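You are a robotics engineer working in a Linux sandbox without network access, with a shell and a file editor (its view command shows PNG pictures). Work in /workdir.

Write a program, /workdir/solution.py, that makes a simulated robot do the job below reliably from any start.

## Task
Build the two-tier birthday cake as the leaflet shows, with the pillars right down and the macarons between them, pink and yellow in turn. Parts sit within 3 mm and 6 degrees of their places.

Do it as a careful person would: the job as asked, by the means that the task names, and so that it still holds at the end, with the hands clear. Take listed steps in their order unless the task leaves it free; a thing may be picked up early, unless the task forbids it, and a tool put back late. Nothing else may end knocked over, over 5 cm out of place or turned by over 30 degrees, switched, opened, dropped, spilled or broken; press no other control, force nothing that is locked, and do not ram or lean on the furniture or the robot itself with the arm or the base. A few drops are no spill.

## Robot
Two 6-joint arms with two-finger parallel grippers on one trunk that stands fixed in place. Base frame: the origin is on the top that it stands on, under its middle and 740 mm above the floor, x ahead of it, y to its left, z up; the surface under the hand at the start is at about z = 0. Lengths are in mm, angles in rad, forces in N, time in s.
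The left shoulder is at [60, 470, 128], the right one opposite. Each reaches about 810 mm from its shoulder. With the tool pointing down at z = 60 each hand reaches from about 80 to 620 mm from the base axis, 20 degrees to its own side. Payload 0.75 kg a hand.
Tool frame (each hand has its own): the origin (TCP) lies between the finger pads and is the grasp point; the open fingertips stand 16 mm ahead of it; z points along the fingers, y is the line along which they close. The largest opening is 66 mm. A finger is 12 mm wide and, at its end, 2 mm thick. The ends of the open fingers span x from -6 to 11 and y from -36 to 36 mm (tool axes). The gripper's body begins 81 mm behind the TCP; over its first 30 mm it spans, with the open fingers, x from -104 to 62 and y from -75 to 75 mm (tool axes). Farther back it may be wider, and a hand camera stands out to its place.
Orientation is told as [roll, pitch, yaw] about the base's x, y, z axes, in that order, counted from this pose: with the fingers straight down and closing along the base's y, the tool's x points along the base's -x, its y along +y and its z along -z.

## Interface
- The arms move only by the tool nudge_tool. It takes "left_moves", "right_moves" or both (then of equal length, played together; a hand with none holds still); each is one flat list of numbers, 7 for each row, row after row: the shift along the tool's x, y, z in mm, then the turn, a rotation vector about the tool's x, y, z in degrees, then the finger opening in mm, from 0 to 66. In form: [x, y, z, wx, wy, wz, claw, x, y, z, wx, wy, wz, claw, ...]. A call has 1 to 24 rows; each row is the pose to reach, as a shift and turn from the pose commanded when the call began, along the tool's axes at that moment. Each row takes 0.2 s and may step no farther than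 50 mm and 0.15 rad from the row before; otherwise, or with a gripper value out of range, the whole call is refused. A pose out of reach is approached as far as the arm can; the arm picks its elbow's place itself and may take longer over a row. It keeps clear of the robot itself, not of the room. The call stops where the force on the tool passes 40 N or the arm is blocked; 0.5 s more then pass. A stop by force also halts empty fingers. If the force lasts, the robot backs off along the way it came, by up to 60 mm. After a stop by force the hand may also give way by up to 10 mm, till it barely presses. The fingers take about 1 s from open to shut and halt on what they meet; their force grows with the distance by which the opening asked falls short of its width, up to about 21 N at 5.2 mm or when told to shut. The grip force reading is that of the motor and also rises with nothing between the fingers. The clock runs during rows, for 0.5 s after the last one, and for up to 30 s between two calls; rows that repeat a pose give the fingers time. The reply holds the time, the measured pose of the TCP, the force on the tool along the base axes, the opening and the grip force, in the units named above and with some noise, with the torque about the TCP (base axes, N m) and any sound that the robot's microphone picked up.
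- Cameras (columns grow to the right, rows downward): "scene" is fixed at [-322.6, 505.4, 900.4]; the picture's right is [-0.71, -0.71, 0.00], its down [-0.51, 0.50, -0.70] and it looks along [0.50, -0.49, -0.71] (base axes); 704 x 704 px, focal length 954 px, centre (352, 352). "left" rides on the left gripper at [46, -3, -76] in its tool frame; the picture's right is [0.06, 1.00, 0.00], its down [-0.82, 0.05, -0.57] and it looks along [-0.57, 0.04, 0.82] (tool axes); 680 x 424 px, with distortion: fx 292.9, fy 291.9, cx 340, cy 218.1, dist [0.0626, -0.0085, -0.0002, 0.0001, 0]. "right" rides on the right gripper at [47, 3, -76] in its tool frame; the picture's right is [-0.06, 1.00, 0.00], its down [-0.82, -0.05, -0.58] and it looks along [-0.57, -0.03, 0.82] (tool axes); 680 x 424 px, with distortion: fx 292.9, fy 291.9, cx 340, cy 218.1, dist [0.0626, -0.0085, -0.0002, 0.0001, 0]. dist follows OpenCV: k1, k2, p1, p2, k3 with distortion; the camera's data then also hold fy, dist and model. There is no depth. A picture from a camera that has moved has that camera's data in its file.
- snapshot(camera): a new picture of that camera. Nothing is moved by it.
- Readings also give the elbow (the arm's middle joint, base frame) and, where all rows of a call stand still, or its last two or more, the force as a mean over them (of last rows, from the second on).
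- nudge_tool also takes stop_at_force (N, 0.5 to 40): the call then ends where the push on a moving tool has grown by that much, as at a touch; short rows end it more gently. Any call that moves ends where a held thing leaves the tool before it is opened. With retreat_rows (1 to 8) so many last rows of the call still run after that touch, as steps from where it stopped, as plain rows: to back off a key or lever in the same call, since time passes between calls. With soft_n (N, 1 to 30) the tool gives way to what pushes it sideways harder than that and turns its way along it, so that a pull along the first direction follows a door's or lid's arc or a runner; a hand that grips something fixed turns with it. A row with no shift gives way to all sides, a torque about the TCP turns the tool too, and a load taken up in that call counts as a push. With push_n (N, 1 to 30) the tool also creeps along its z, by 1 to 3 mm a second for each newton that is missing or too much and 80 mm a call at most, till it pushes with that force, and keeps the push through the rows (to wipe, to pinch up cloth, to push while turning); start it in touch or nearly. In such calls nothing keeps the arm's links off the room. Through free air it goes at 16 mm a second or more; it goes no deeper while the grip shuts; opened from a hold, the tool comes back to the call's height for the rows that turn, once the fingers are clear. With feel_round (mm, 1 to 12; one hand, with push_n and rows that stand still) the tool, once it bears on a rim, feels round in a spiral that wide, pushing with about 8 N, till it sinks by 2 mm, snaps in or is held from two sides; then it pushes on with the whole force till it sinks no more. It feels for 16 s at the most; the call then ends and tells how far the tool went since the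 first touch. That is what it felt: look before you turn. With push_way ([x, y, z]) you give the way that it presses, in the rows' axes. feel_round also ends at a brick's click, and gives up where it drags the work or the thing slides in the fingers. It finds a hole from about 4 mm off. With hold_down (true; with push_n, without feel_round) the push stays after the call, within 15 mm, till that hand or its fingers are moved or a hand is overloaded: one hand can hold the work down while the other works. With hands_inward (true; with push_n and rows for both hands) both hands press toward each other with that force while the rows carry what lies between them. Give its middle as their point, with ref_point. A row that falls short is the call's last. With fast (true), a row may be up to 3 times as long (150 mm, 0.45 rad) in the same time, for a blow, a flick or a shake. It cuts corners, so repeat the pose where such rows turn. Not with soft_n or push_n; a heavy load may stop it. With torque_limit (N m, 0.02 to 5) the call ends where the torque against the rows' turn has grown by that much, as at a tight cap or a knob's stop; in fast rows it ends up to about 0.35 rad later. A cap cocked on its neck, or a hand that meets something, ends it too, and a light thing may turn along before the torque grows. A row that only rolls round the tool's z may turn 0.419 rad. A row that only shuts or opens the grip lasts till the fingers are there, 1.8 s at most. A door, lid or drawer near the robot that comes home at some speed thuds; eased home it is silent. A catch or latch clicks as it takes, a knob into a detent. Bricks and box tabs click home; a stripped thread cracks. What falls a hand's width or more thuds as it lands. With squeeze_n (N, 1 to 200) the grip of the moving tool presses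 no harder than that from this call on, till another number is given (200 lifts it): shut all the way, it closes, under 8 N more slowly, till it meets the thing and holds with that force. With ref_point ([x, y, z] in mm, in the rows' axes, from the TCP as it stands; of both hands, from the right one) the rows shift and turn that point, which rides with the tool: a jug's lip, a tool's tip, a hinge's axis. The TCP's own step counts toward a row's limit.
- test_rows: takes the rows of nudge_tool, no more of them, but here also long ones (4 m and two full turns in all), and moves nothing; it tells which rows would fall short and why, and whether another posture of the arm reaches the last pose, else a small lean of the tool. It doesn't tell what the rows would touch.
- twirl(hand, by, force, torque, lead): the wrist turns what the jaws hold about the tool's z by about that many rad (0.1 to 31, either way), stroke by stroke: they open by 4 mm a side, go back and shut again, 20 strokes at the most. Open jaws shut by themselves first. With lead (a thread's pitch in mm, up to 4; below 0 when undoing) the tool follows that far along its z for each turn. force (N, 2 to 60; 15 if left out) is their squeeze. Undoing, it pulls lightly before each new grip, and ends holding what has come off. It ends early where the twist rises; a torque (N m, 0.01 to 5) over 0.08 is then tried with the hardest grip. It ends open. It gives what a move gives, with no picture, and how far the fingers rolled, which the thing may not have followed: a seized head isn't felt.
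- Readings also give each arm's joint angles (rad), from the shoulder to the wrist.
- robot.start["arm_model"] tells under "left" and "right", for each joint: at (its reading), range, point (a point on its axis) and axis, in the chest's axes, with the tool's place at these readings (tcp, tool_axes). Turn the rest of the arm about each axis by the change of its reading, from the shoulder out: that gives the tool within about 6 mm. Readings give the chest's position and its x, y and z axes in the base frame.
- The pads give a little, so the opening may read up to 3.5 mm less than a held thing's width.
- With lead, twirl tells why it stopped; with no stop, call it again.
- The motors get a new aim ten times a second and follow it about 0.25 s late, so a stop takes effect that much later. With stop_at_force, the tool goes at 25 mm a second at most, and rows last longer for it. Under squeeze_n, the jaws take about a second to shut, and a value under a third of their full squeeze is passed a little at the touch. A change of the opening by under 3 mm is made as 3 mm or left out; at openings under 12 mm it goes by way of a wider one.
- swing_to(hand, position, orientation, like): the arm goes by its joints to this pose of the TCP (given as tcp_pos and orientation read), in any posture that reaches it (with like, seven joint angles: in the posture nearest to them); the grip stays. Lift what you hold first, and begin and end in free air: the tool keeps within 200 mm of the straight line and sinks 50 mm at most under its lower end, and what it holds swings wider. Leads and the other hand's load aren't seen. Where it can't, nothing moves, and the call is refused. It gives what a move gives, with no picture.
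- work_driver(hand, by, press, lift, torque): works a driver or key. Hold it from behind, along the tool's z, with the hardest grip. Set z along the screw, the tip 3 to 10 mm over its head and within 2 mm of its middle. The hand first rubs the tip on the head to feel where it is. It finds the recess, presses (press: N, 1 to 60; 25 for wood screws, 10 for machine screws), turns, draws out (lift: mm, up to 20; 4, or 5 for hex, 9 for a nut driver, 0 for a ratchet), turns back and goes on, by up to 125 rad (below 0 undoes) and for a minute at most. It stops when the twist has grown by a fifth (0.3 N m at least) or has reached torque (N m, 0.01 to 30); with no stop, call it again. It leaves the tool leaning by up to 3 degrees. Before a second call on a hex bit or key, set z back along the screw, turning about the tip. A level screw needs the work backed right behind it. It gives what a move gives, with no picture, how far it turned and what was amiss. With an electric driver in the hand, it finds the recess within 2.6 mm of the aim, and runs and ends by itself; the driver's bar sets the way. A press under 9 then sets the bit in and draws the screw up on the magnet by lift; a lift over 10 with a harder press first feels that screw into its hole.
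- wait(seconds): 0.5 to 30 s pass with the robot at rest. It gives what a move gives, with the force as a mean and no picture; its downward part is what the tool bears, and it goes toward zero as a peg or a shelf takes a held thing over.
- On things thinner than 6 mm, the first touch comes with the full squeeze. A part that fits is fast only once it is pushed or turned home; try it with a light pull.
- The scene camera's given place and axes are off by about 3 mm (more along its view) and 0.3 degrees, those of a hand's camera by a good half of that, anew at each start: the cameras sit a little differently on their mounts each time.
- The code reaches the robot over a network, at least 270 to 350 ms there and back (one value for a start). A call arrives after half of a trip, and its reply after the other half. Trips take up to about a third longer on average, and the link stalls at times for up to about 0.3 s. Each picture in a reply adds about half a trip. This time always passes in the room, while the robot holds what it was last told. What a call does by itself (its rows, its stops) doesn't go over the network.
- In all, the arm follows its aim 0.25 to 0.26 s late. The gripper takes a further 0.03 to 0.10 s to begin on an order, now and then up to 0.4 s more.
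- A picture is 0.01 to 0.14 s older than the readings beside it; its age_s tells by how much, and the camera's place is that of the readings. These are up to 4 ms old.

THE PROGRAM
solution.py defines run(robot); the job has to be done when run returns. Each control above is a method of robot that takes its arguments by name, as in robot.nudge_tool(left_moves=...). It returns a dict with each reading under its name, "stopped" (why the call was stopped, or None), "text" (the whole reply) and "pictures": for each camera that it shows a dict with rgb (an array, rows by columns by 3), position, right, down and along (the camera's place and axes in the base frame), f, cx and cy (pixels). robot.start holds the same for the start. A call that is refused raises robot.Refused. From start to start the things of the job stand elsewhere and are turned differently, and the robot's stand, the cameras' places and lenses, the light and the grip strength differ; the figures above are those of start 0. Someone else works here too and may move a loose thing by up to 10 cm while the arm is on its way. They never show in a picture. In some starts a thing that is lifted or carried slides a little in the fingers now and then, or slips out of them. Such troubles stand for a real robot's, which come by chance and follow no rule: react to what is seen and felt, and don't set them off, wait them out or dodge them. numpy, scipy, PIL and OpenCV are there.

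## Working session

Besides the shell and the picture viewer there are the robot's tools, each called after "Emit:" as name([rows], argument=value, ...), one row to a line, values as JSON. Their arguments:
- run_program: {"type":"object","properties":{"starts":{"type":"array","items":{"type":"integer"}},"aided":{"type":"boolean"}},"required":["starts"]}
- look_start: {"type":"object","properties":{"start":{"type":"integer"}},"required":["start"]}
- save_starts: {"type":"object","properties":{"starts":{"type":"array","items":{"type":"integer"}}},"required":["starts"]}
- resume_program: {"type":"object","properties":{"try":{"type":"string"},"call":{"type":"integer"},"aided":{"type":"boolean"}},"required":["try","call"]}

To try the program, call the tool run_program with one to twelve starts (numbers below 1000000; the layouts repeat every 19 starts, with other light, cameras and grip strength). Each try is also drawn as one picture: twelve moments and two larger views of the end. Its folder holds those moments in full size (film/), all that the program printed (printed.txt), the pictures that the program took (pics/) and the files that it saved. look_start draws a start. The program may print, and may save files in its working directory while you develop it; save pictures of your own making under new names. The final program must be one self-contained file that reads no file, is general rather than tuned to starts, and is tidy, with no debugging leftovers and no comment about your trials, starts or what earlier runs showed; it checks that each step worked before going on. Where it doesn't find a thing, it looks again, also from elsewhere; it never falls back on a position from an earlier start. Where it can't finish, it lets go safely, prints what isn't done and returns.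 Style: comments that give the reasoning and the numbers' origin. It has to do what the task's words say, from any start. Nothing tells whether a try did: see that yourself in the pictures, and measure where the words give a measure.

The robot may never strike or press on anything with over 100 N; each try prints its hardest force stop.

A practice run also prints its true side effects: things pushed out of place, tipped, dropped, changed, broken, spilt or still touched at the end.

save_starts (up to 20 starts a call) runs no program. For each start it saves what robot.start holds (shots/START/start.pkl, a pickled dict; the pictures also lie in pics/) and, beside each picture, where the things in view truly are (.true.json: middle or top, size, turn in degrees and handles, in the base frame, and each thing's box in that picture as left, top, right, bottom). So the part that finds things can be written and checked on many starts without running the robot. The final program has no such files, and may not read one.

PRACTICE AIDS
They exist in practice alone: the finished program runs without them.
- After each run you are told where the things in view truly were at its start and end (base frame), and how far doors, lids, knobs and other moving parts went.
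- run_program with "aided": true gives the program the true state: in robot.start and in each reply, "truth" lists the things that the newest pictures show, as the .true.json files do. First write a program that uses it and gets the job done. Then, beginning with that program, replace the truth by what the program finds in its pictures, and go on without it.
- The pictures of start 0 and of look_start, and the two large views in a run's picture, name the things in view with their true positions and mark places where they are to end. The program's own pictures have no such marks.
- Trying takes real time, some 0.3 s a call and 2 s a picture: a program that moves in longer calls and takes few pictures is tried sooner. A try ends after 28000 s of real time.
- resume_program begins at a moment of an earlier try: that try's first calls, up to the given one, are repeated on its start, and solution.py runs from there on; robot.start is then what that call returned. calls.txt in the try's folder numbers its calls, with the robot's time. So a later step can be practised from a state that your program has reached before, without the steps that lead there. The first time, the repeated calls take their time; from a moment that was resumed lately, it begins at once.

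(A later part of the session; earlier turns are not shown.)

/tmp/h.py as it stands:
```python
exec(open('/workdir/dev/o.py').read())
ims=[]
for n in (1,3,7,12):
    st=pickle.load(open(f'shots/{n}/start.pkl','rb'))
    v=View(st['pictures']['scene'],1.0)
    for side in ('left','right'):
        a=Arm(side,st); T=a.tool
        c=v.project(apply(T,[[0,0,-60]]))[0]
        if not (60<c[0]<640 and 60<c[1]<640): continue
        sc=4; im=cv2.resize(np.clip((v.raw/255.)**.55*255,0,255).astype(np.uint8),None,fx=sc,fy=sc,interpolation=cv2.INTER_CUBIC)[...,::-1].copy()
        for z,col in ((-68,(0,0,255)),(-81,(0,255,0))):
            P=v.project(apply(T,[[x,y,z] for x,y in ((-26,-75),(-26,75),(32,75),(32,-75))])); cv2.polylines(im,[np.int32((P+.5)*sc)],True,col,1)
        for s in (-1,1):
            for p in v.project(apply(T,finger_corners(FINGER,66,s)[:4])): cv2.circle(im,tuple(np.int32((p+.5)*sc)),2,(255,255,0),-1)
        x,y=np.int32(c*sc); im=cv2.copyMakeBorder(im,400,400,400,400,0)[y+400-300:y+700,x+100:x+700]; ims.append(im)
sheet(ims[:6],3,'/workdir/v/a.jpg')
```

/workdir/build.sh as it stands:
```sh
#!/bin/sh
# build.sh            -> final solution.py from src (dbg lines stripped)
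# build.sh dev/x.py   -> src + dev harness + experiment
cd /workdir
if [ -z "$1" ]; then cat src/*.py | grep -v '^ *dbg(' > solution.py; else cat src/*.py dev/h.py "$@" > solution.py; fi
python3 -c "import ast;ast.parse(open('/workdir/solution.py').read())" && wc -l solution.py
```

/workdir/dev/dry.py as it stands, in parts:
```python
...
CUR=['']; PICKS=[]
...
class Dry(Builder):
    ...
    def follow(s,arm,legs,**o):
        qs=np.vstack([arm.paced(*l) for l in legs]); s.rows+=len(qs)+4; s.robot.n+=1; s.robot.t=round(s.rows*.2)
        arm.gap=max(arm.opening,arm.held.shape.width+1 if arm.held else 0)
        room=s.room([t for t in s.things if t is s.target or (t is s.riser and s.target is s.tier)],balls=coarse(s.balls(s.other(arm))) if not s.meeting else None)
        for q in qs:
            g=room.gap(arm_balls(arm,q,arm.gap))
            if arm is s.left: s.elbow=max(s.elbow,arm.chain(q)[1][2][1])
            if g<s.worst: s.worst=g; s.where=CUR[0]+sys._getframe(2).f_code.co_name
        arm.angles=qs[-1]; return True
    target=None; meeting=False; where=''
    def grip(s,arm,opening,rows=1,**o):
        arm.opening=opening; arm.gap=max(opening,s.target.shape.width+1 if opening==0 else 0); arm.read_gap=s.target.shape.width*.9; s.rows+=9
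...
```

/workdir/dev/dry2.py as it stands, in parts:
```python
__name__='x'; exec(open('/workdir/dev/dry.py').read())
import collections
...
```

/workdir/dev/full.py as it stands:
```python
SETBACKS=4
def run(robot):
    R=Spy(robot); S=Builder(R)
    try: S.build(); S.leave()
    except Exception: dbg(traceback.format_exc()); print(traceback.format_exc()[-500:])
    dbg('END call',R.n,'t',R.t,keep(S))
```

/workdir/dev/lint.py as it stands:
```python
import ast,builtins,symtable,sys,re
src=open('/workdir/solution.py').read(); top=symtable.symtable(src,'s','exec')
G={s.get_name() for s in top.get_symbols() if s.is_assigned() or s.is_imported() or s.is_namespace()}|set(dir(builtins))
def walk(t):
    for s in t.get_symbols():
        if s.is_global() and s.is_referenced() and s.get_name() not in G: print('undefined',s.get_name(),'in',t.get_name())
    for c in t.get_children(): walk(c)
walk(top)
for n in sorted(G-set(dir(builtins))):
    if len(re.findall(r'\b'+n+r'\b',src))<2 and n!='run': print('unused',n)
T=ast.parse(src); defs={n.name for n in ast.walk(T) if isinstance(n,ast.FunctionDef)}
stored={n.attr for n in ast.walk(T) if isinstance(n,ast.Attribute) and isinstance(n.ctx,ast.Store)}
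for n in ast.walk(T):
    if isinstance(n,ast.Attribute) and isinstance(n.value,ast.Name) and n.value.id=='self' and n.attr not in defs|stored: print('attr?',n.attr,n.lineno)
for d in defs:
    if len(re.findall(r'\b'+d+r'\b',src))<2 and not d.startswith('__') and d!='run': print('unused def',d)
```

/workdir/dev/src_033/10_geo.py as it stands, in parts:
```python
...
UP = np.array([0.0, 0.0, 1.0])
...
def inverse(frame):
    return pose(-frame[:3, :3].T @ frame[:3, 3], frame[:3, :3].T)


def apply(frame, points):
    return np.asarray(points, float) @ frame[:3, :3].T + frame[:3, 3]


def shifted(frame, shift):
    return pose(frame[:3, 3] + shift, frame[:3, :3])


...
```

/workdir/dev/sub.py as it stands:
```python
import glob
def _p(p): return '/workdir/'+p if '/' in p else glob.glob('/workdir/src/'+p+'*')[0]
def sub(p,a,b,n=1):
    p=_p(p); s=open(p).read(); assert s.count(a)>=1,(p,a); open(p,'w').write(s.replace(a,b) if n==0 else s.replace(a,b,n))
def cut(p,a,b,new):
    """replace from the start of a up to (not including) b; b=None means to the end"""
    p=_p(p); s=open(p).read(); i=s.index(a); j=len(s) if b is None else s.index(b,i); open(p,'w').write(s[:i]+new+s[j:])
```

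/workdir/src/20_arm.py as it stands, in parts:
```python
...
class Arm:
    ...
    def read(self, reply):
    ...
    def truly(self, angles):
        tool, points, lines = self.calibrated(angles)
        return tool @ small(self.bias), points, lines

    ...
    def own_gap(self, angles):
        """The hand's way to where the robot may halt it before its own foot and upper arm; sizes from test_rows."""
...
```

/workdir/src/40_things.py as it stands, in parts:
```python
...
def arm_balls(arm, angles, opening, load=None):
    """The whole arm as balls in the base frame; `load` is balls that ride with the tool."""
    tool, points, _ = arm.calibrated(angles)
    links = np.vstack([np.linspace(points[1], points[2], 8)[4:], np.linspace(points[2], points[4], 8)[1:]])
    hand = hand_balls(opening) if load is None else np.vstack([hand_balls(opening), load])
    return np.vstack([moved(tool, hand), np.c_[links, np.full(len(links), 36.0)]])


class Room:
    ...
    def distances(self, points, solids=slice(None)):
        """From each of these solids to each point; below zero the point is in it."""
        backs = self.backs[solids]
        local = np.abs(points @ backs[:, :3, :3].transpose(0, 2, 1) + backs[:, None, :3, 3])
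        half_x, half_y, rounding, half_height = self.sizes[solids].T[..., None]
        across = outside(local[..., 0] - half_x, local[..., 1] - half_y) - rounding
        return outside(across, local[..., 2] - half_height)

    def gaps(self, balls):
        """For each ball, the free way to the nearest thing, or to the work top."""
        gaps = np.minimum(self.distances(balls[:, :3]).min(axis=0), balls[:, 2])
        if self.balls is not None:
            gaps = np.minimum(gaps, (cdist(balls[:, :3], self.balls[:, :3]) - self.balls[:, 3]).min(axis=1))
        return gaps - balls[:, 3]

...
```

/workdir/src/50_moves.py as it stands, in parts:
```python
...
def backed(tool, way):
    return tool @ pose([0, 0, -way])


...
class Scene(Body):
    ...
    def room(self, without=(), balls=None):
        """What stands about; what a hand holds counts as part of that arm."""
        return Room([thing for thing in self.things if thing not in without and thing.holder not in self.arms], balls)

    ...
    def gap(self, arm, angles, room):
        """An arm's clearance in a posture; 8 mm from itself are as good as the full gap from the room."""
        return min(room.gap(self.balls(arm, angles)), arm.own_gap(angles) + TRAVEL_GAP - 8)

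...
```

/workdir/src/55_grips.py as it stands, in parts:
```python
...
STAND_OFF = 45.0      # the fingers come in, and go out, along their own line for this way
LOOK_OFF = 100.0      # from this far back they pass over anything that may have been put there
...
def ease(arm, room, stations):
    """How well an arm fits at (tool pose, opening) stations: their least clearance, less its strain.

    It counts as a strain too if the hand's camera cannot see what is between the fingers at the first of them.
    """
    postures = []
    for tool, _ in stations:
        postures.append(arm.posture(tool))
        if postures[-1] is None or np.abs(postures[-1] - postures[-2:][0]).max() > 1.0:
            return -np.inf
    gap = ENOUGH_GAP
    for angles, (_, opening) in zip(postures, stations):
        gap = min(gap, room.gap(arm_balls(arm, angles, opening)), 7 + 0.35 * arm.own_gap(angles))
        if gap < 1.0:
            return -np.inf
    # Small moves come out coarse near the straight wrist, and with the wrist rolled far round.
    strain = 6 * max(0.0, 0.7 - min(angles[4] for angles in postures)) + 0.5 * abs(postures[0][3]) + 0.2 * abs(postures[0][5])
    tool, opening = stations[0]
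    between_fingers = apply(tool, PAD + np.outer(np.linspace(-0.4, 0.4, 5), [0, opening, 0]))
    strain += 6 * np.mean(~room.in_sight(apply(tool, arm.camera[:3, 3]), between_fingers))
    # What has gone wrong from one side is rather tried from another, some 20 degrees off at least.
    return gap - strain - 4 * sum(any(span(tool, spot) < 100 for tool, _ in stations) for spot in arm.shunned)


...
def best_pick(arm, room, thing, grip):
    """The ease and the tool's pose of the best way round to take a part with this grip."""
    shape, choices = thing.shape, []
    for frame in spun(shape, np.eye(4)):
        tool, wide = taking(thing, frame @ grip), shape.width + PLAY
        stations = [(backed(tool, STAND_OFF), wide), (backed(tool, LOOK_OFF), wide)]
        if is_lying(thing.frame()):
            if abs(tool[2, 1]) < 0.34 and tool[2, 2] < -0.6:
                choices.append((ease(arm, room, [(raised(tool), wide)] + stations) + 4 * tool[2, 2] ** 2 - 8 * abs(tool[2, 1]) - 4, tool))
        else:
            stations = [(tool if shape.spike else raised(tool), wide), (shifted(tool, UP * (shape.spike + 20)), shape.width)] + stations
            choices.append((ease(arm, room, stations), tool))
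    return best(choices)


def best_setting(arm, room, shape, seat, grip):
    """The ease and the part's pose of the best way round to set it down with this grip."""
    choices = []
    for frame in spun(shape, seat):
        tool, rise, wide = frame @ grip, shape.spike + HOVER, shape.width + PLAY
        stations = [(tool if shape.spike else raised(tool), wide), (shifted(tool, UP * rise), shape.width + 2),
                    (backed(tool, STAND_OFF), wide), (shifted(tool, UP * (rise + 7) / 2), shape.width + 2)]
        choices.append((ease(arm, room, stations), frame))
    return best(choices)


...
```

```bash
cd /workdir && cat > /tmp/ed.py <<'E'
exec(open('/workdir/dev/sub.py').read())
sub('55_',''', 7 + 0.35 * arm.own_gap(angles))''',''')''')
sub('55_','''    tool, opening = stations[0]
''','''    strain += 0.35 * max(0.0, 8 - min(arm.own_gap(angles) for angles in postures))
    tool, opening = stations[0]
''')
sub('dev/dry.py',"if g<s.worst: s.worst=g; s.where=CUR[0]+sys._getframe(2).f_code.co_name","""if g<s.worst:
                s.worst=g; s.where=CUR[0]+sys._getframe(2).f_code.co_name
                b=arm_balls(arm,q,arm.gap); k=room.gaps(b).argmin(); dd=room.distances(b[k:k+1,:3])[:,0]
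                s.where+='(%s %s op%.0f)'%(room.owners[dd.argmin()].shape.name if dd.min()<b[k,2] else 'top',apply(inverse(arm.truly(q)[0]),b[k,:3]).round(),arm.gap)""")
E
python3 /tmp/ed.py && export OMP_NUM_THREADS=1 OPENBLAS_NUM_THREADS=1 && (python3 dev/dry.py 0 1 2 3 4 5 6 7 8 9 > /tmp/d1.txt 2>&1 & python3 dev/dry.py 10 11 12 13 14 15 16 17 18 > /tmp/d2.txt 2>&1; wait) ; cat /tmp/d1.txt /tmp/d2.txt | cut -c1-420
```

```text
0 done 14 t 724 cpu 42 gap -0.1 9:close_in(top [ -1. -14.  16.] op25) elbow 536 piL30 piL30 piL30 piL30 piR-0 yeR-0 yeR15 piR-0 tierR stLh47/82s caLh43/45s caRh43/45 caLh43/45s caLh43/30 []
1 done 14 t 743 cpu 45 gap 0.9 9:close_in(top [ -1. -10.  16.] op17) elbow 555 piL30 piL30 piL30 piL30 piR42 yeL42 yeR-0 piR15 tierR stLh57/75s caLh43/30 caLh43/75 caLh43/45 caLh43/30 []
2 done 14 t 707 cpu 31 gap 0.0 9:close_in(top [ -1. -14.  16.] op25) elbow 536 piL45 piL30 piL30 piL30 piR-0 yeR-0 yeR15 piR15 tierR stRh47/75s caLh43/58 caRh43/45 caLh43/45 caLh43/30s []
3 done 14 t 722 cpu 33 gap 0.2 9:close_in(top [ -1. -14.  16.] op25) elbow 547 piL30 piL30 piL30 piL30 piL15 yeR15 yeR-0 piR-0 tierR stLh55/82s caLh43/45s caRh43/58 caLh43/45s caLh43/30s []
4 done 14 t 713 cpu 33 gap 0.1 9:close_in(top [ 8. 14. 16.] op25) elbow 536 piL30 piL30 piL30 piL30 piL15 yeR15 yeR15 piR-0 tierR stLh64/-90s caLh43/58 caLh43/75 caLh43/45 caLh43/30s []
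5 done 14 t 766 cpu 42 gap 0.1 9:close_in(top [  8. -14.  16.] op25) elbow 536 piL30 piL30 piL30 piL30 piL30 yeR-0 yeR15 piR15 tierR stLh49/-60s caLh43/30 caLh43/67 caLh43/45 caLh43/30 []
6 done 14 t 741 cpu 37 gap 0.3 9:close_in(top [-1. 14. 16.] op25) elbow 536 piL30 piL30 piL30 piL30 piL15 yeR15 yeR15 piR-0 tierR stLh47/75s caLh43/58 caLh43/30 caRh43/45 caLh43/45 caLh43/30 ['11:choice 1.5 STOPOVER']
7 done 14 t 756 cpu 38 gap 0.3 9:close_in(top [-1. 14. 16.] op25) elbow 536 piL30 piL30 piL30 piL30 piL15 yeL30 yeR-0 piR-0 tierR stLh47/75s caLh43/30 caLh43/67 caLh43/45 caLh43/30s []
8 done 14 t 715 cpu 35 gap 0.3 9:close_in(top [-1. 14. 16.] op25) elbow 543 piL30 piL30 piL30 piL30 piL15 yeR15 yeR-0 piR-20 tierR stLh47/75s caLh43/45 caLh43/75 caLh43/45 caLh43/30 []
9 done 14 t 758 cpu 37 gap 0.3 9:close_in(top [-1. 14. 16.] op25) elbow 548 piL30 piL30 piL30 piL30 piL-0 yeR15 yeL-0 yeR15 piR-0 tierR stLh47/75s caLh43/45s caLh43/75 caLh43/45 caLh43/30s ['5:choice 3.8 STOPOVER']
10 done 14 t 739 cpu 38 gap -0.1 9:close_in(top [-1. 14. 16.] op25) elbow 548 piL30 piL30 piL30 piL30 piL15 yeR-0 yeR-0 piR-0 tierR stLh56/82s caLh43/45 caLh43/30 caRh43/45 caLh43/45 caLh43/30 ['11:choice 1.5 STOPOVER']
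11 done 14 t 710 cpu 34 gap -3.4 11:close_in(pillar block [ 50.   0. -84.] op27) elbow 536 piL30 piL30 piL30 piL30 piL30 yeR15 yeR-0 piR-0 tierR stLh47/75s caLh43/45s caLh43/75s caLh43/45 caLh43/30 ['6:(no travel) the left arm has no free way']
12 done 14 t 710 cpu 32 gap 0.3 9:close_in(top [-1. 14. 16.] op25) elbow 546 piL30 piL30 piL30 piL30 piR-0 yeR-0 yeR15 piR-0 tierR stLh47/75s caLh43/58s caRh43/45 caLh43/45s caLh43/30 []
13 done 14 t 745 cpu 38 gap 0.3 9:close_in(top [-1. 14. 16.] op25) elbow 536 piL30 piL30 piL30 piL30 piL30 yeR-0 yeR-0 piR-20 tierR stLh47/75s caLh43/45s caLh43/30s caRh43/45 caLh43/45 caLh43/30 ['11:choice 1.5 STOPOVER']
14 done 14 t 785 cpu 49 gap -0.4 9:close_in(top [-1. 14. 16.] op25) elbow 536 piL30 piL30 piL30 piL30 piR-0 yeR-0 yeR15 piR15 tierR stLh56/82s caLh43/45 caLh43/30 caRh43/45 caLh43/45s caLh43/30 ['11:choice 0.9 STOPOVER']
15 done 14 t 735 cpu 39 gap 0.0 9:close_in(top [ 8. 14. 16.] op25) elbow 553 piL30 piL30 piL30 piL30 piR-20 yeR-0 yeR-0 piR-0 tierR stLh47/-75s caLh43/45s caRh43/58 caLh43/45 caLh43/30 []
16 done 14 t 727 cpu 40 gap 0.4 9:close_in(top [-1. 14. 16.] op25) elbow 547 piL30 piL30 piL30 piL30 piL15 yeR-0 yeR-0 piR42 tierR stLh47/67s caLh43/45s caLh43/67 caLh43/45 caLh43/30s []
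17 done 14 t 715 cpu 35 gap 0.1 11:close_in(pillar block [ 50.  -0. -84.] op27) elbow 536 piL30 piL30 piL30 piL30 piL30 yeR15 yeR30 piR-0 tierR stLh47/75s caLh43/45s caLh43/67s caLh43/45 caLh43/30s []
18 done 14 t 818 cpu 56 gap -0.5 9:close_in(top [-1. 14. 16.] op25) elbow 542 piL30 piL30 piL30 piL30 piR-0 yeR-0 yeR-0 piR-0 tierR stLh55/90s stRh46/30 caLh43/30 caLh43/30s caRh43/45 caLh43/45 caLh43/30 ['4:(no travel) the left arm has no free way', '9:choice -5.3 STOPOVER', '11:choice 1.4 STOPOVER']
```

```bash
cd /workdir && cat > /tmp/ed.py <<'E'
exec(open('/workdir/dev/sub.py').read())
sub('55_','''        stations = [(backed(tool, STAND_OFF), wide), (backed(tool, LOOK_OFF), wide)]
''','''        stations = [(backed(tool, way), wide) for way in np.linspace(0, LOOK_OFF, 5)[1:]]
''')
sub('55_','''                    (backed(tool, STAND_OFF), wide), (shifted(tool, UP * (rise + 7) / 2), shape.width + 2)]''','''                    (backed(tool, STAND_OFF), wide), (backed(tool, STAND_OFF / 2), wide),
                    (shifted(tool, UP * (rise + 7) / 2), shape.width + 2)]''')
sub('dev/dry.py',"g=room.gap(arm_balls(arm,q,arm.gap))","b=arm_balls(arm,q,arm.gap); g=room.gap(b[(b[:,3]>1.5)|(b[:,2]>9)])")
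sub('dev/dry.py',"b=arm_balls(arm,q,arm.gap); k=","b=b[(b[:,3]>1.5)|(b[:,2]>9)]; k=")
E
python3 /tmp/ed.py && export OMP_NUM_THREADS=1 OPENBLAS_NUM_THREADS=1 && (python3 dev/dry.py 0 1 2 3 4 5 6 7 8 9 > /tmp/d1.txt 2>&1 & python3 dev/dry.py 10 11 12 13 14 15 16 17 18 > /tmp/d2.txt 2>&1; wait) ; cat /tmp/d1.txt /tmp/d2.txt | sed 's/piL30 //g' | cut -c1-420
```

```text
0 done 14 t 724 cpu 47 gap 4.9 9:rest(top tier [ 5. 14. 16.] op26) elbow 536 piR-0 yeR-0 yeR15 piR-0 tierR stLh47/82s caLh43/45s caRh43/45 caLh43/45s caLh43/30 []
1 done 14 t 743 cpu 50 gap 3.8 7:pick(top tier [-19. -21. -31.] op37) elbow 555 piR42 yeL42 yeR-0 piR15 tierR stLh57/75s caLh43/30 caLh43/75 caLh43/45 caLh43/30 []
2 done 14 t 707 cpu 31 gap 5.6 5:close_in(top tier [ -80.  -12. -116.] op54) elbow 536 piL45 piR-0 yeR-0 yeR15 piR15 tierR stRh47/75s caLh43/58 caRh43/45 caLh43/45 caLh43/30s []
3 done 14 t 722 cpu 35 gap 4.9 9:rest(top tier [ 5. 14. 16.] op26) elbow 547 piL15 yeR15 yeR-0 piR-0 tierR stLh55/82s caLh43/45s caRh43/58 caLh43/45s caLh43/30s []
4 done 14 t 713 cpu 37 gap 4.3 11:close_in(candle block [ 33. -40. -40.] op27) elbow 536 piL15 yeR15 yeR15 piR-0 tierR stLh64/-90s caLh43/58 caLh43/75 caLh43/45 caLh43/30s []
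5 done 14 t 766 cpu 47 gap 1.5 11:set_down(star [-4. 10.  8.] op10) elbow 536 yeR-0 yeR15 piR15 tierR stLh49/-60s caLh43/30 caLh43/67 caLh43/45 caLh43/30 []
6 done 14 t 741 cpu 41 gap 5.2 5:set_down(pillar [-16.  36. -23.] op37) elbow 536 piL15 yeR15 yeR15 piR-0 tierR stLh47/75s caLh43/58 caLh43/30 caRh43/45 caLh43/45 caLh43/30 ['11:choice 1.5 STOPOVER']
7 done 14 t 757 cpu 42 gap 3.9 11:close_in(candle [ 10. -60. -90.] op27) elbow 536 piL15 yeL30 yeR-0 piR-0 tierR stLh47/75s caLh43/30 caLh43/67 caLh43/45 caLh43/30s []
8 done 14 t 715 cpu 38 gap 4.3 11:close_in(candle block [ 33. -23. -40.] op27) elbow 543 piL15 yeR15 yeR-0 piR-20 tierR stLh47/75s caLh43/45 caLh43/75 caLh43/45 caLh43/30 []
9 done 14 t 758 cpu 40 gap 3.6 11:close_in(candle [ -7. -60. -90.] op27) elbow 548 piL-0 yeR15 yeL-0 yeR15 piR-0 tierR stLh47/75s caLh43/45s caLh43/75 caLh43/45 caLh43/30s ['5:choice 3.8 STOPOVER']
10 done 14 t 739 cpu 42 gap 5.6 6:close_in(top tier [ -80.   12. -116.] op54) elbow 548 piL15 yeR-0 yeR-0 piR-0 tierR stLh56/82s caLh43/45 caLh43/30 caRh43/45 caLh43/45 caLh43/30 ['11:choice 1.5 STOPOVER']
11 done 14 t 709 cpu 36 gap 5.0 11:close_in(candle block [ 33. -39. -40.] op27) elbow 536 yeR15 yeR-0 piR-0 tierR stLh47/75s caLh43/45s caLh43/75 caLh43/45 caLh43/30 ['6:(no travel) the left arm has no free way']
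12 done 14 t 710 cpu 34 gap 5.6 7:close_in(top tier [ -80.   12. -116.] op54) elbow 546 piR-0 yeR-0 yeR15 piR-0 tierR stLh47/75s caLh43/58s caRh43/45 caLh43/45s caLh43/30 []
13 done 14 t 745 cpu 38 gap 6.4 6:set_down(pillar [ 29. -34. -31.] op37) elbow 536 yeR-0 yeR-0 piR-20 tierR stLh47/75s caLh43/45s caLh43/30s caRh43/45 caLh43/45 caLh43/30 ['11:choice 1.5 STOPOVER']
14 done 14 t 785 cpu 54 gap 3.9 8:close_in(fixtures [ 50.  -0. -84.] op27) elbow 536 piR-0 yeR-0 yeR15 piR15 tierR stLh56/82s caLh43/45 caLh43/30 caRh43/45 caLh43/45s caLh43/30 ['11:choice 0.9 STOPOVER']
15 done 14 t 735 cpu 43 gap 5.6 7:close_in(top tier [ -80.   12. -116.] op54) elbow 553 piR-20 yeR-0 yeR-0 piR-0 tierR stLh47/-75s caLh43/45s caRh43/58 caLh43/45 caLh43/30 []
16 done 14 t 727 cpu 44 gap 1.9 11:set_down(star [-4. 10.  8.] op10) elbow 547 piL15 yeR-0 yeR-0 piR42 tierR stLh47/67s caLh43/45s caLh43/67 caLh43/45 caLh43/30s []
17 done 14 t 715 cpu 39 gap 3.9 11:close_in(candle [ 10. -60. -90.] op27) elbow 536 yeR15 yeR30 piR-0 tierR stLh47/75s caLh43/45s caLh43/67 caLh43/45 caLh43/30s []
18 done 14 t 818 cpu 64 gap 4.5 10:rest(star [-6. 10.  4.] op17) elbow 542 piR-0 yeR-0 yeR-0 piR-0 tierR stLh55/90s stRh46/30 caLh43/30 caLh43/30s caRh43/45 caLh43/45 caLh43/30 ['4:(no travel) the left arm has no free way', '9:choice -5.3 STOPOVER', '11:choice 1.4 STOPOVER']
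```

```bash
cd /workdir && python3 dev/lint.py; ./build.sh dev/full.py && rm -rf dev/src_035 && cp -r src dev/src_035
df -h /workdir | tail -1; free -g | head -2
```

```text
unused _fit
unused rep
unused table_gain
unused def table_gain
unused def persistent_id
unused def rep
unused def persistent_load
2236 solution.py
/dev/vda        252G  7.9G   74G  10% /
               total        used        free      shared  buff/cache   available
Mem:               3           0           3           0           0           3
```

Emit:
run_program(starts=[57,58,63,64,65,68,70,72,59,60,61,62], aided=true)

```text
start 57: the program ran to its end; ended at 1052 s after 533 calls; force stops 0; side effects: none; picture: runs/035_start57/film.png
truly, at the start (base frame, mm): large blue cake middle [265.0, -46.0, 35.0], turned -90.0 degrees; white cake pillar middle [96.0, 230.0, 59.0], turned -125.0 degrees; white cake pillar middle [70.0, 193.0, 59.0], turned -125.0 degrees; white cake pillar middle [44.0, 156.0, 59.0], turned -125.0 degrees; white cake pillar middle [18.0, 119.0, 59.0], turned -125.0 degrees; pink macaron middle [67.0, -107.0, 11.0], turned -16.0 degrees; yellow macaron middle [204.0, -205.0, 11.0], turned -86.0 degrees; pink macaron middle [261.0, -478.0, 11.0], turned -76.0 degrees; yellow macaron middle [214.0, -386.0, 11.0], turned 76.0 degrees; small white cake middle [299.0, -274.0, 69.0], turned -106.0 degrees; red candle middle [327.0, 275.0, 45.0], turned -64.0 degrees; red candle middle [345.0, 239.0, 45.0], turned -64.0 degrees; red candle middle [380.0, 167.0, 45.0], turned -64.0 degrees; red candle middle [398.0, 131.0, 45.0], turned -64.0 degrees; gold star topper middle [211.0, 407.0, 6.0], turned 178.0 degrees; candle block middle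 [363.0, 203.0, 13.0], turned -64.0 degrees
truly, at the end (base frame, mm): large blue cake middle [265.0, -46.0, 35.0], turned -90.0 degrees; white cake pillar middle [305.0, -86.0, 67.0], turned -45.0 degrees; white cake pillar middle [226.0, -86.0, 67.0], turned -59.0 degrees; yellow macaron middle [336.0, -45.0, 81.0], turned 18.0 degrees; pink macaron middle [267.0, -118.0, 81.0], turned -77.0 degrees; yellow macaron middle [192.0, -48.0, 81.0], turned -180.0 degrees; small white cake middle [264.0, -46.0, 141.0], turned -90.0 degrees; red candle middle [264.0, -16.0, 186.0], turned 15.0 degrees; red candle middle [295.0, -46.0, 186.0], turned -30.0 degrees; red candle middle [235.0, -46.0, 186.0], turned -1.0 degrees; red candle middle [264.0, -76.0, 186.0], turned -60.0 degrees; gold star topper middle [264.0, -45.0, 204.0], turned 90.0 degrees; steel riser ring middle [297.0, -274.0, 25.0], turned -106.0 degrees; candle block middle [361.0, 202.0, 13.0], turned -65.0 degrees; pillar block middle [56.0, 175.0, 18.0], turned -125.0 degrees; side plate middle [540.0, 480.0, 10.0], turned -90.0 degrees
Setback: the candle did not come up
The cake is built.

start 58: the program ran to its end; ended at 1155 s after 584 calls; force stops 0; side effects: none; picture: runs/035_start58/film.png
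truly, at the start (base frame, mm): large blue cake middle [299.0, 59.0, 35.0], turned -92.0 degrees; white cake pillar middle [221.0, 380.0, 59.0], turned -100.0 degrees; white cake pillar middle [213.0, 336.0, 59.0], turned -100.0 degrees; white cake pillar middle [205.0, 291.0, 59.0], turned -100.0 degrees; white cake pillar middle [197.0, 247.0, 59.0], turned -100.0 degrees; pink macaron middle [351.0, -106.0, 11.0], turned -82.0 degrees; yellow macaron middle [178.0, -178.0, 11.0], turned -75.0 degrees; pink macaron middle [144.0, -273.0, 11.0], turned -129.0 degrees; yellow macaron middle [207.0, -266.0, 11.0], turned -84.0 degrees; small white cake middle [356.0, -193.0, 69.0], turned -102.0 degrees; red candle middle [337.0, 411.0, 45.0], turned -69.0 degrees; red candle middle [352.0, 373.0, 45.0], turned -69.0 degrees; red candle middle [380.0, 298.0, 45.0], turned -69.0 degrees; red candle middle [394.0, 261.0, 45.0], turned -69.0 degrees; gold star topper middle [440.0, 256.0, 6.0], turned -166.0 degrees; candle block middle [366.0, 336.0, 13.0], turned -69.0 degrees
truly, at the end (base frame, mm): large blue cake middle [299.0, 59.0, 35.0], turned -92.0 degrees; white cake pillar middle [337.0, 18.0, 67.0], turned -77.0 degrees; white cake pillar middle [258.0, 21.0, 67.0], turned -62.0 degrees; pink macaron middle [297.0, -12.0, 81.0], turned 89.0 degrees; yellow macaron middle [226.0, 61.0, 81.0], turned 169.0 degrees; small white cake middle [300.0, 59.0, 141.0], turned -92.0 degrees; red candle middle [301.0, 89.0, 186.0], turned -17.0 degrees; red candle middle [270.0, 60.0, 186.0], turned 68.0 degrees; red candle middle [299.0, 29.0, 186.0], turned 92.0 degrees; red candle middle [330.0, 58.0, 186.0], turned -28.0 degrees; gold star topper middle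 [300.0, 59.0, 204.0], turned 91.0 degrees; pillar block middle [209.0, 313.0, 18.0], turned -100.0 degrees; candle block middle [364.0, 335.0, 13.0], turned -69.0 degrees; steel riser ring middle [357.0, -193.0, 25.0], turned -103.0 degrees
Setback: the yellow macaron is not where it was
Setback: the yellow macaron did not come up
The cake is built.

start 63: the program ran to its end; ended at 1005 s after 522 calls; force stops 0; side effects: none; picture: runs/035_start63/film.png
truly, at the start (base frame, mm): large blue cake middle [364.0, -35.0, 35.0], turned -86.0 degrees; white cake pillar middle [331.0, 317.0, 59.0], turned -101.0 degrees; white cake pillar middle [323.0, 272.0, 59.0], turned -101.0 degrees; white cake pillar middle [314.0, 228.0, 59.0], turned -101.0 degrees; white cake pillar middle [306.0, 184.0, 59.0], turned -101.0 degrees; pink macaron middle [164.0, -135.0, 11.0], turned -165.0 degrees; yellow macaron middle [301.0, -239.0, 11.0], turned -99.0 degrees; pink macaron middle [303.0, -451.0, 11.0], turned -94.0 degrees; yellow macaron middle [172.0, -341.0, 11.0], turned -64.0 degrees; small white cake middle [384.0, -292.0, 69.0], turned -96.0 degrees; red candle middle [432.0, 297.0, 45.0], turned -82.0 degrees; red candle middle [438.0, 257.0, 45.0], turned -82.0 degrees; red candle middle [450.0, 178.0, 45.0], turned -82.0 degrees; red candle middle [455.0, 139.0, 45.0], turned -82.0 degrees; gold star topper middle [230.0, 171.0, 6.0], turned -5.0 degrees; pillar block middle [318.0, 250.0, 18.0], turned -101.0 degrees
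truly, at the end (base frame, mm): large blue cake middle [364.0, -35.0, 35.0], turned -86.0 degrees; white cake pillar middle [406.0, -71.0, 67.0], turned -88.0 degrees; white cake pillar middle [322.0, 2.0, 67.0], turned 169.0 degrees; white cake pillar middle [327.0, -77.0, 67.0], turned 94.0 degrees; yellow macaron middle [294.0, -39.0, 81.0], turned -65.0 degrees; pink macaron middle [370.0, -107.0, 81.0], turned -90.0 degrees; small white cake middle [364.0, -35.0, 141.0], turned -86.0 degrees; red candle middle [393.0, -33.0, 186.0], turned -71.0 degrees; red candle middle [362.0, -5.0, 186.0], turned -26.0 degrees; red candle middle [334.0, -36.0, 186.0], turned -115.0 degrees; red candle middle [365.0, -65.0, 186.0], turned -87.0 degrees; gold star topper middle [363.0, -35.0, 204.0], turned 95.0 degrees; pillar block middle [318.0, 250.0, 18.0], turned -100.0 degrees; steel riser ring middle [383.0, -292.0, 25.0], turned -96.0 degrees; candle block middle [443.0, 219.0, 13.0], turned -81.0 degrees
The cake is built.

start 64: the program ran to its end; ended at 1016 s after 518 calls; force stops 0; side effects: none; picture: runs/035_start64/film.png
truly, at the start (base frame, mm): large blue cake middle [243.0, 63.0, 35.0], turned -94.0 degrees; white cake pillar middle [182.0, 365.0, 59.0], turned -74.0 degrees; white cake pillar middle [194.0, 321.0, 59.0], turned -74.0 degrees; white cake pillar middle [206.0, 278.0, 59.0], turned -74.0 degrees; white cake pillar middle [218.0, 235.0, 59.0], turned -74.0 degrees; pink macaron middle [146.0, -119.0, 11.0], turned -65.0 degrees; yellow macaron middle [210.0, -155.0, 11.0], turned -82.0 degrees; pink macaron middle [260.0, -353.0, 11.0], turned -49.0 degrees; yellow macaron middle [146.0, -215.0, 11.0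], turned -157.0 degrees; small white cake middle [329.0, -174.0, 69.0], turned -70.0 degrees; red candle middle [337.0, 417.0, 45.0], turned -95.0 degrees; red candle middle [334.0, 377.0, 45.0], turned -95.0 degrees; red candle middle [327.0, 297.0, 45.0], turned -95.0 degrees; red candle middle [323.0, 257.0, 45.0], turned -95.0 degrees; gold star topper middle [429.0, 378.0, 6.0], turned -177.0 degrees; candle block middle [330.0, 337.0, 13.0], turned -95.0 degrees
truly, at the end (base frame, mm): large blue cake middle [243.0, 63.0, 35.0], turned -94.0 degrees; white cake pillar middle [201.0, 26.0, 67.0], turned 146.0 degrees; white cake pillar middle [280.0, 21.0, 67.0], turned 137.0 degrees; pink macaron middle [248.0, 134.0, 81.0], turned -84.0 degrees; yellow macaron middle [314.0, 58.0, 81.0], turned 170.0 degrees; pink macaron middle [237.0, -9.0, 81.0], turned 98.0 degrees; yellow macaron middle [170.0, 68.0, 81.0], turned 80.0 degrees; small white cake middle [243.0, 62.0, 141.0], turned -94.0 degrees; red candle middle [213.0, 65.0, 186.0], turned 86.0 degrees; red candle middle [245.0, 92.0, 186.0], turned 41.0 degrees; red candle middle [241.0, 32.0, 186.0], turned 86.0 degrees; red candle middle [273.0, 60.0, 186.0], turned 13.0 degrees; gold star topper middle [243.0, 62.0, 204.0], turned 88.0 degrees; candle block middle [330.0, 337.0, 13.0], turned -95.0 degrees; pillar block middle [198.0, 300.0, 18.0], turned -74.0 degrees; steel riser ring middle [329.0, -174.0, 25.0], turned -70.0 degrees
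The cake is built.

start 65: the program ran to its end; ended at 988 s after 524 calls; force stops 0; side effects: none; picture: runs/035_start65/film.png
truly, at the start (base frame, mm): large blue cake middle [310.0, 0.0, 35.0], turned -90.0 degrees; white cake pillar middle [169.0, 345.0, 59.0], turned -92.0 degrees; white cake pillar middle [168.0, 300.0, 59.0], turned -92.0 degrees; white cake pillar middle [166.0, 255.0, 59.0], turned -92.0 degrees; white cake pillar middle [164.0, 210.0, 59.0], turned -92.0 degrees; pink macaron middle [122.0, -129.0, 11.0], turned -169.0 degrees; yellow macaron middle [159.0, -238.0, 11.0], turned -95.0 degrees; pink macaron middle [119.0, -348.0, 11.0], turned -79.0 degrees; yellow macaron middle [210.0, -335.0, 11.0], turned -124.0 degrees; small white cake middle [329.0, -261.0, 69.0], turned -113.0 degrees; red candle middle [393.0, 324.0, 45.0], turned -117.0 degrees; red candle middle [375.0, 288.0, 45.0], turned -117.0 degrees; red candle middle [339.0, 217.0, 45.0], turned -117.0 degrees; red candle middle [321.0, 181.0, 45.0], turned -117.0 degrees; gold star topper middle [268.0, 311.0, 6.0], turned 163.0 degrees; candle block middle [357.0, 252.0, 13.0], turned -117.0 degrees
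truly, at the end (base frame, mm): large blue cake middle [310.0, 0.0, 35.0], turned -90.0 degrees; white cake pillar middle [270.0, -40.0, 67.0], turned -59.0 degrees; white cake pillar middle [270.0, 39.0, 67.0], turned -74.0 degrees; yellow macaron middle [239.0, 0.0, 81.0], turned -79.0 degrees; pink macaron middle [309.0, -72.0, 81.0], turned 131.0 degrees; small white cake middle [310.0, -1.0, 141.0], turned -90.0 degrees; red candle middle [339.0, -1.0, 186.0], turned -105.0 degrees; red candle middle [310.0, -32.0, 186.0], turned 149.0 degrees; red candle middle [280.0, -2.0, 186.0], turned 102.0 degrees; red candle middle [310.0, 29.0, 186.0], turned 135.0 degrees; gold star topper middle [310.0, -2.0, 203.0], turned 92.0 degrees; steel riser ring middle [328.0, -261.0, 25.0], turned -112.0 degrees; pillar block middle [166.0, 278.0, 18.0], turned -92.0 degrees; candle block middle [359.0, 252.0, 13.0], turned -117.0 degrees
The cake is built.

start 68: the program ran to its end; ended at 1036 s after 542 calls; force stops 0; side effects: none; picture: runs/035_start68/film.png
truly, at the start (base frame, mm): large blue cake middle [323.0, 7.0, 35.0], turned -95.0 degrees; white cake pillar middle [266.0, 342.0, 59.0], turned -101.0 degrees; white cake pillar middle [258.0, 297.0, 59.0], turned -101.0 degrees; white cake pillar middle [249.0, 253.0, 59.0], turned -101.0 degrees; white cake pillar middle [240.0, 209.0, 59.0], turned -101.0 degrees; pink macaron middle [152.0, -164.0, 11.0], turned -155.0 degrees; yellow macaron middle [222.0, -241.0, 11.0], turned -104.0 degrees; pink macaron middle [331.0, -394.0, 11.0], turned 143.0 degrees; yellow macaron middle [234.0, -171.0, 11.0], turned -111.0 degrees; small white cake middle [349.0, -235.0, 69.0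], turned -66.0 degrees; red candle middle [391.0, 348.0, 45.0], turned -71.0 degrees; red candle middle [404.0, 310.0, 45.0], turned -71.0 degrees; red candle middle [430.0, 234.0, 45.0], turned -71.0 degrees; red candle middle [443.0, 196.0, 45.0], turned -71.0 degrees; gold star topper middle [140.0, 244.0, 6.0], turned 14.0 degrees; steel riser ring middle [349.0, -235.0, 25.0], turned -66.0 degrees
truly, at the end (base frame, mm): large blue cake middle [323.0, 7.0, 35.0], turned -95.0 degrees; white cake pillar middle [359.0, -35.0, 67.0], turned -110.0 degrees; white cake pillar middle [280.0, -29.0, 67.0], turned -94.0 degrees; pink macaron middle [317.0, -65.0, 81.0], turned 122.0 degrees; yellow macaron middle [252.0, 11.0, 81.0], turned 95.0 degrees; small white cake middle [323.0, 6.0, 141.0], turned -95.0 degrees; red candle middle [353.0, 4.0, 186.0], turned -65.0 degrees; red candle middle [321.0, -23.0, 186.0], turned -110.0 degrees; red candle middle [326.0, 37.0, 186.0], turned -35.0 degrees; red candle middle [293.0, 9.0, 186.0], turned -36.0 degrees; gold star topper middle [322.0, 6.0, 204.0], turned 87.0 degrees; pillar block middle [253.0, 275.0, 18.0], turned -101.0 degrees; steel riser ring middle [350.0, -236.0, 25.0], turned -66.0 degrees; candle block middle [417.0, 271.0, 13.0], turned -72.0 degrees
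Setback: the fingers do not get around the pink macaron
The cake is built.

start 70: the program ran to its end; ended at 1292 s after 692 calls; force stops 0; side effects: none; picture: runs/035_start70/film.png
truly, at the start (base frame, mm): large blue cake middle [318.0, -31.0, 35.0], turned -88.0 degrees; white cake pillar middle [307.0, 279.0, 59.0], turned -91.0 degrees; white cake pillar middle [306.0, 234.0, 59.0], turned -91.0 degrees; white cake pillar middle [306.0, 189.0, 59.0], turned -91.0 degrees; white cake pillar middle [306.0, 144.0, 59.0], turned -91.0 degrees; pink macaron middle [150.0, -185.0, 11.0], turned 150.0 degrees; yellow macaron middle [265.0, -229.0, 11.0], turned -77.0 degrees; pink macaron middle [181.0, -407.0, 11.0], turned -93.0 degrees; yellow macaron middle [170.0, -331.0, 11.0], turned -119.0 degrees; small white cake middle [381.0, -314.0, 69.0], turned -97.0 degrees; red candle middle [495.0, 287.0, 45.0], turned -107.0 degrees; red candle middle [483.0, 249.0, 45.0], turned -107.0 degrees; red candle middle [459.0, 173.0, 45.0], turned -107.0 degrees; red candle middle [448.0, 134.0, 45.0], turned -107.0 degrees; gold star topper middle [127.0, 231.0, 6.0], turned 136.0 degrees; steel riser ring middle [381.0, -314.0, 25.0], turned -97.0 degrees
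truly, at the end (base frame, mm): large blue cake middle [318.0, -32.0, 35.0], turned -88.0 degrees; white cake pillar middle [359.0, -69.0, 67.0], turned -74.0 degrees; white cake pillar middle [280.0, -72.0, 67.0], turned -73.0 degrees; white cake pillar middle [277.0, 7.0, 67.0], turned -118.0 degrees; yellow macaron middle [247.0, -34.0, 79.0], turned -31.0 degrees; pink macaron middle [321.0, -106.0, 79.0], turned 149.0 degrees; yellow macaron middle [390.0, -31.0, 79.0], turned 138.0 degrees; small white cake middle [318.0, -32.0, 140.0], turned -88.0 degrees; red candle middle [348.0, -31.0, 186.0], turned -114.0 degrees; red candle middle [319.0, -62.0, 186.0], turned -98.0 degrees; red candle middle [289.0, -33.0, 186.0], turned -130.0 degrees; red candle middle [317.0, -1.0, 186.0], turned 168.0 degrees; gold star topper middle [319.0, -32.0, 203.0], turned 93.0 degrees; steel riser ring middle [379.0, -317.0, 25.0], turned -97.0 degrees; pillar block middle [306.0, 212.0, 18.0], turned -90.0 degrees; candle block middle [471.0, 212.0, 13.0], turned -107.0 degrees
Setback: the pink macaron did not come up
Setback: the candle is not to be seen in the fingers
Setback: the candle could not be aimed at its place
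The cake is built.

start 72: the program ran to its end; ended at 1194 s after 628 calls; force stops 0; side effects: none; picture: runs/035_start72/film.png
truly, at the start (base frame, mm): large blue cake middle [254.0, -12.0, 35.0], turned -85.0 degrees; white cake pillar middle [174.0, 299.0, 59.0], turned -111.0 degrees; white cake pillar middle [158.0, 257.0, 59.0], turned -111.0 degrees; white cake pillar middle [142.0, 215.0, 59.0], turned -111.0 degrees; white cake pillar middle [126.0, 173.0, 59.0], turned -111.0 degrees; pink macaron middle [279.0, -179.0, 11.0], turned -73.0 degrees; yellow macaron middle [228.0, -241.0, 11.0], turned -82.0 degrees; pink macaron middle [345.0, -386.0, 11.0], turned -121.0 degrees; yellow macaron middle [168.0, -234.0, 11.0], turned -90.0 degrees; small white cake middle [384.0, -281.0, 69.0], turned -78.0 degrees; red candle middle [363.0, 306.0, 45.0], turned -64.0 degrees; red candle middle [380.0, 270.0, 45.0], turned -64.0 degrees; red candle middle [415.0, 198.0, 45.0], turned -64.0 degrees; red candle middle [433.0, 162.0, 45.0], turned -64.0 degrees; gold star topper middle [241.0, 415.0, 6.0], turned -135.0 degrees; steel riser ring middle [384.0, -281.0, 25.0], turned -78.0 degrees
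truly, at the end (base frame, mm): large blue cake middle [254.0, -12.0, 35.0], turned -85.0 degrees; white cake pillar middle [219.0, -55.0, 67.0], turned -69.0 degrees; white cake pillar middle [211.0, 23.0, 67.0], turned -98.0 degrees; pink macaron middle [261.0, -83.0, 81.0], turned 8.0 degrees; yellow macaron middle [181.0, -19.0, 81.0], turned 127.0 degrees; small white cake middle [254.0, -13.0, 141.0], turned -85.0 degrees; red candle middle [284.0, -10.0, 186.0], turned -40.0 degrees; red candle middle [252.0, 17.0, 186.0], turned 5.0 degrees; red candle middle [257.0, -42.0, 186.0], turned 49.0 degrees; red candle middle [224.0, -16.0, 186.0], turned 6.0 degrees; gold star topper middle [254.0, -13.0, 204.0], turned 95.0 degrees; steel riser ring middle [384.0, -282.0, 25.0], turned -78.0 degrees; pillar block middle [147.0, 237.0, 18.0], turned -110.0 degrees; candle block middle [397.0, 234.0, 13.0], turned -64.0 degrees
Setback: the fingers did not get the candle
The cake is built.

start 59: the program ran to its end; ended at 998 s after 553 calls; force stops 0; side effects: none; picture: runs/035_start59/film.png
truly, at the start (base frame, mm): large blue cake middle [292.0, -92.0, 35.0], turned 86.0 degrees; white cake pillar middle [302.0, 218.0, 59.0], turned -84.0 degrees; white cake pillar middle [307.0, 174.0, 59.0], turned -84.0 degrees; white cake pillar middle [312.0, 129.0, 59.0], turned -84.0 degrees; white cake pillar middle [317.0, 84.0, 59.0], turned -84.0 degrees; pink macaron middle [260.0, -258.0, 11.0], turned -117.0 degrees; yellow macaron middle [357.0, -297.0, 11.0], turned -61.0 degrees; pink macaron middle [197.0, -382.0, 11.0], turned -125.0 degrees; yellow macaron middle [281.0, -448.0, 11.0], turned -112.0 degrees; small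 white cake middle [380.0, -386.0, 69.0], turned -110.0 degrees; red candle middle [398.0, 249.0, 45.0], turned -86.0 degrees; red candle middle [401.0, 209.0, 45.0], turned -86.0 degrees; red candle middle [406.0, 129.0, 45.0], turned -86.0 degrees; red candle middle [409.0, 89.0, 45.0], turned -86.0 degrees; gold star topper middle [491.0, -70.0, 6.0], turned 39.0 degrees; pillar block middle [309.0, 151.0, 18.0], turned -84.0 degrees
truly, at the end (base frame, mm): large blue cake middle [292.0, -92.0, 35.0], turned 86.0 degrees; white cake pillar middle [329.0, -134.0, 67.0], turned -15.0 degrees; white cake pillar middle [250.0, -128.0, 67.0], turned -79.0 degrees; yellow macaron middle [221.0, -87.0, 81.0], turned 32.0 degrees; pink macaron middle [286.0, -162.0, 81.0], turned 81.0 degrees; yellow macaron middle [363.0, -99.0, 81.0], turned 141.0 degrees; small white cake middle [291.0, -92.0, 141.0], turned -94.0 degrees; red candle middle [321.0, -95.0, 186.0], turned -79.0 degrees; red candle middle [293.0, -62.0, 186.0], turned -35.0 degrees; red candle middle [262.0, -90.0, 186.0], turned -36.0 degrees; red candle middle [289.0, -123.0, 186.0], turned -109.0 degrees; gold star topper middle [291.0, -92.0, 203.0], turned 85.0 degrees; steel riser ring middle [381.0, -386.0, 25.0], turned -110.0 degrees; pillar block middle [307.0, 151.0, 18.0], turned -83.0 degrees; candle block middle [404.0, 168.0, 13.0], turned -87.0 degrees
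The cake is built.

start 60: the program ran to its end; ended at 1160 s after 626 calls; force stops 0; side effects: none; picture: runs/035_start60/film.png
truly, at the start (base frame, mm): large blue cake middle [328.0, 19.0, 35.0], turned -87.0 degrees; white cake pillar middle [191.0, 356.0, 59.0], turned -99.0 degrees; white cake pillar middle [184.0, 312.0, 59.0], turned -99.0 degrees; white cake pillar middle [176.0, 267.0, 59.0], turned -99.0 degrees; white cake pillar middle [169.0, 223.0, 59.0], turned -99.0 degrees; pink macaron middle [94.0, -97.0, 11.0], turned -152.0 degrees; yellow macaron middle [136.0, -255.0, 11.0], turned -123.0 degrees; pink macaron middle [268.0, -364.0, 11.0], turned -86.0 degrees; yellow macaron middle [210.0, -200.0, 11.0], turned -115.0 degrees; small white cake middle [315.0, -212.0, 69.0], turned -92.0 degrees; red candle middle [290.0, 344.0, 45.0], turned -90.0 degrees; red candle middle [291.0, 304.0, 45.0], turned -90.0 degrees; red candle middle [291.0, 224.0, 45.0], turned -90.0 degrees; red candle middle [291.0, 184.0, 45.0], turned -90.0 degrees; gold star topper middle [433.0, 282.0, 6.0], turned -87.0 degrees; candle block middle [291.0, 264.0, 13.0], turned -90.0 degrees
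truly, at the end (base frame, mm): large blue cake middle [328.0, 19.0, 35.0], turned -87.0 degrees; white cake pillar middle [290.0, -23.0, 67.0], turned -56.0 degrees; white cake pillar middle [286.0, 57.0, 67.0], turned -27.0 degrees; pink macaron middle [332.0, -52.0, 81.0], turned -113.0 degrees; yellow macaron middle [256.0, 16.0, 81.0], turned 67.0 degrees; small white cake middle [328.0, 19.0, 141.0], turned -87.0 degrees; red candle middle [358.0, 20.0, 186.0], turned -57.0 degrees; red candle middle [327.0, 48.0, 186.0], turned 4.0 degrees; red candle middle [298.0, 18.0, 186.0], turned 138.0 degrees; red candle middle [329.0, -12.0, 186.0], turned -28.0 degrees; gold star topper middle [328.0, 18.0, 204.0], turned 94.0 degrees; pillar block middle [178.0, 290.0, 18.0], turned -99.0 degrees; candle block middle [291.0, 262.0, 13.0], turned -90.0 degrees; steel riser ring middle [313.0, -210.0, 25.0], turned -92.0 degrees
Setback: the candle did not come up
The cake is built.

start 61: the program ran to its end; ended at 930 s after 486 calls; force stops 0; side effects: none; picture: runs/035_start61/film.png
truly, at the start (base frame, mm): large blue cake middle [368.0, 6.0, 35.0], turned -96.0 degrees; white cake pillar middle [318.0, 321.0, 59.0], turned -85.0 degrees; white cake pillar middle [322.0, 276.0, 59.0], turned -85.0 degrees; white cake pillar middle [325.0, 232.0, 59.0], turned -85.0 degrees; white cake pillar middle [329.0, 187.0, 59.0], turned -85.0 degrees; pink macaron middle [137.0, -96.0, 11.0], turned -107.0 degrees; yellow macaron middle [203.0, -185.0, 11.0], turned -84.0 degrees; pink macaron middle [381.0, -388.0, 11.0], turned 115.0 degrees; yellow macaron middle [270.0, -257.0, 11.0], turned -82.0 degrees; small white cake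 middle [370.0, -272.0, 69.0], turned -71.0 degrees; red candle middle [422.0, 332.0, 45.0], turned -82.0 degrees; red candle middle [428.0, 293.0, 45.0], turned -82.0 degrees; red candle middle [439.0, 213.0, 45.0], turned -82.0 degrees; red candle middle [445.0, 174.0, 45.0], turned -82.0 degrees; gold star topper middle [304.0, 435.0, 6.0], turned -116.0 degrees; steel riser ring middle [370.0, -272.0, 25.0], turned -71.0 degrees
truly, at the end (base frame, mm): large blue cake middle [368.0, 6.0, 35.0], turned -96.0 degrees; white cake pillar middle [403.0, -37.0, 67.0], turned -66.0 degrees; white cake pillar middle [332.0, 50.0, 67.0], turned -111.0 degrees; pink macaron middle [374.0, 77.0, 81.0], turned -121.0 degrees; pink macaron middle [362.0, -65.0, 81.0], turned 34.0 degrees; yellow macaron middle [296.0, 14.0, 81.0], turned -72.0 degrees; small white cake middle [367.0, 6.0, 141.0], turned -96.0 degrees; red candle middle [397.0, 2.0, 185.0], turned -81.0 degrees; red candle middle [370.0, 35.0, 185.0], turned 99.0 degrees; red candle middle [364.0, -24.0, 185.0], turned 54.0 degrees; red candle middle [338.0, 8.0, 185.0], turned -125.0 degrees; gold star topper middle [367.0, 5.0, 203.0], turned 86.0 degrees; steel riser ring middle [371.0, -275.0, 25.0], turned -71.0 degrees; pillar block middle [323.0, 255.0, 18.0], turned -84.0 degrees; candle block middle [433.0, 255.0, 13.0], turned -81.0 degrees
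The cake is built.

start 62: the program ran to its end; ended at 961 s after 425 calls; force stops 0; side effects: none; picture: runs/035_start62/film.png
truly, at the start (base frame, mm): large blue cake middle [223.0, 12.0, 35.0], turned -90.0 degrees; white cake pillar middle [133.0, 321.0, 59.0], turned -60.0 degrees; white cake pillar middle [156.0, 282.0, 59.0], turned -60.0 degrees; white cake pillar middle [179.0, 243.0, 59.0], turned -60.0 degrees; white cake pillar middle [202.0, 204.0, 59.0], turned -60.0 degrees; pink macaron middle [119.0, -168.0, 11.0], turned -81.0 degrees; yellow macaron middle [236.0, -153.0, 11.0], turned 92.0 degrees; pink macaron middle [61.0, -297.0, 11.0], turned -10.0 degrees; yellow macaron middle [289.0, -360.0, 11.0], turned -66.0 degrees; small white cake middle [277.0, -246.0, 69.0], turned -93.0 degrees; red candle middle [283.0, 365.0, 45.0], turned -85.0 degrees; red candle middle [286.0, 326.0, 45.0], turned -85.0 degrees; red candle middle [293.0, 246.0, 45.0], turned -85.0 degrees; red candle middle [297.0, 206.0, 45.0], turned -85.0 degrees; gold star topper middle [393.0, 118.0, 6.0], turned -39.0 degrees; cake leaflet middle [544.0, -50.0, 133.0], turned -89.0 degrees
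truly, at the end (base frame, mm): large blue cake middle [223.0, 12.0, 35.0], turned -90.0 degrees; white cake pillar middle [183.0, 51.0, 67.0], turned 109.0 degrees; white cake pillar middle [262.0, 52.0, 67.0], turned -180.0 degrees; white cake pillar middle [184.0, -29.0, 67.0], turned 107.0 degrees; white cake pillar middle [262.0, -28.0, 67.0], turned 122.0 degrees; pink macaron middle [223.0, 84.0, 81.0], turned -95.0 degrees; yellow macaron middle [150.0, 12.0, 81.0], turned 151.0 degrees; pink macaron middle [223.0, -61.0, 81.0], turned 124.0 degrees; yellow macaron middle [295.0, 12.0, 81.0], turned -66.0 degrees; small white cake middle [277.0, -245.0, 73.0], turned -98.0 degrees; red candle middle [283.0, 365.0, 45.0], turned -85.0 degrees; red candle middle [286.0, 326.0, 45.0], turned -85.0 degrees; red candle middle [293.0, 246.0, 45.0], turned -85.0 degrees; red candle middle [297.0, 206.0, 45.0], turned -85.0 degrees; gold star topper middle [393.0, 118.0, 6.0], turned -39.0 degrees; steel riser ring middle [276.0, -255.0, 25.0], turned -93.0 degrees
Setback: the pink macaron did not come up
Setback: the top tier hung too far down
Setback: the top tier is not where it was
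Setback: the top tier is not where it was
Not done: top tier, star, candle, candle, candle, candle
```

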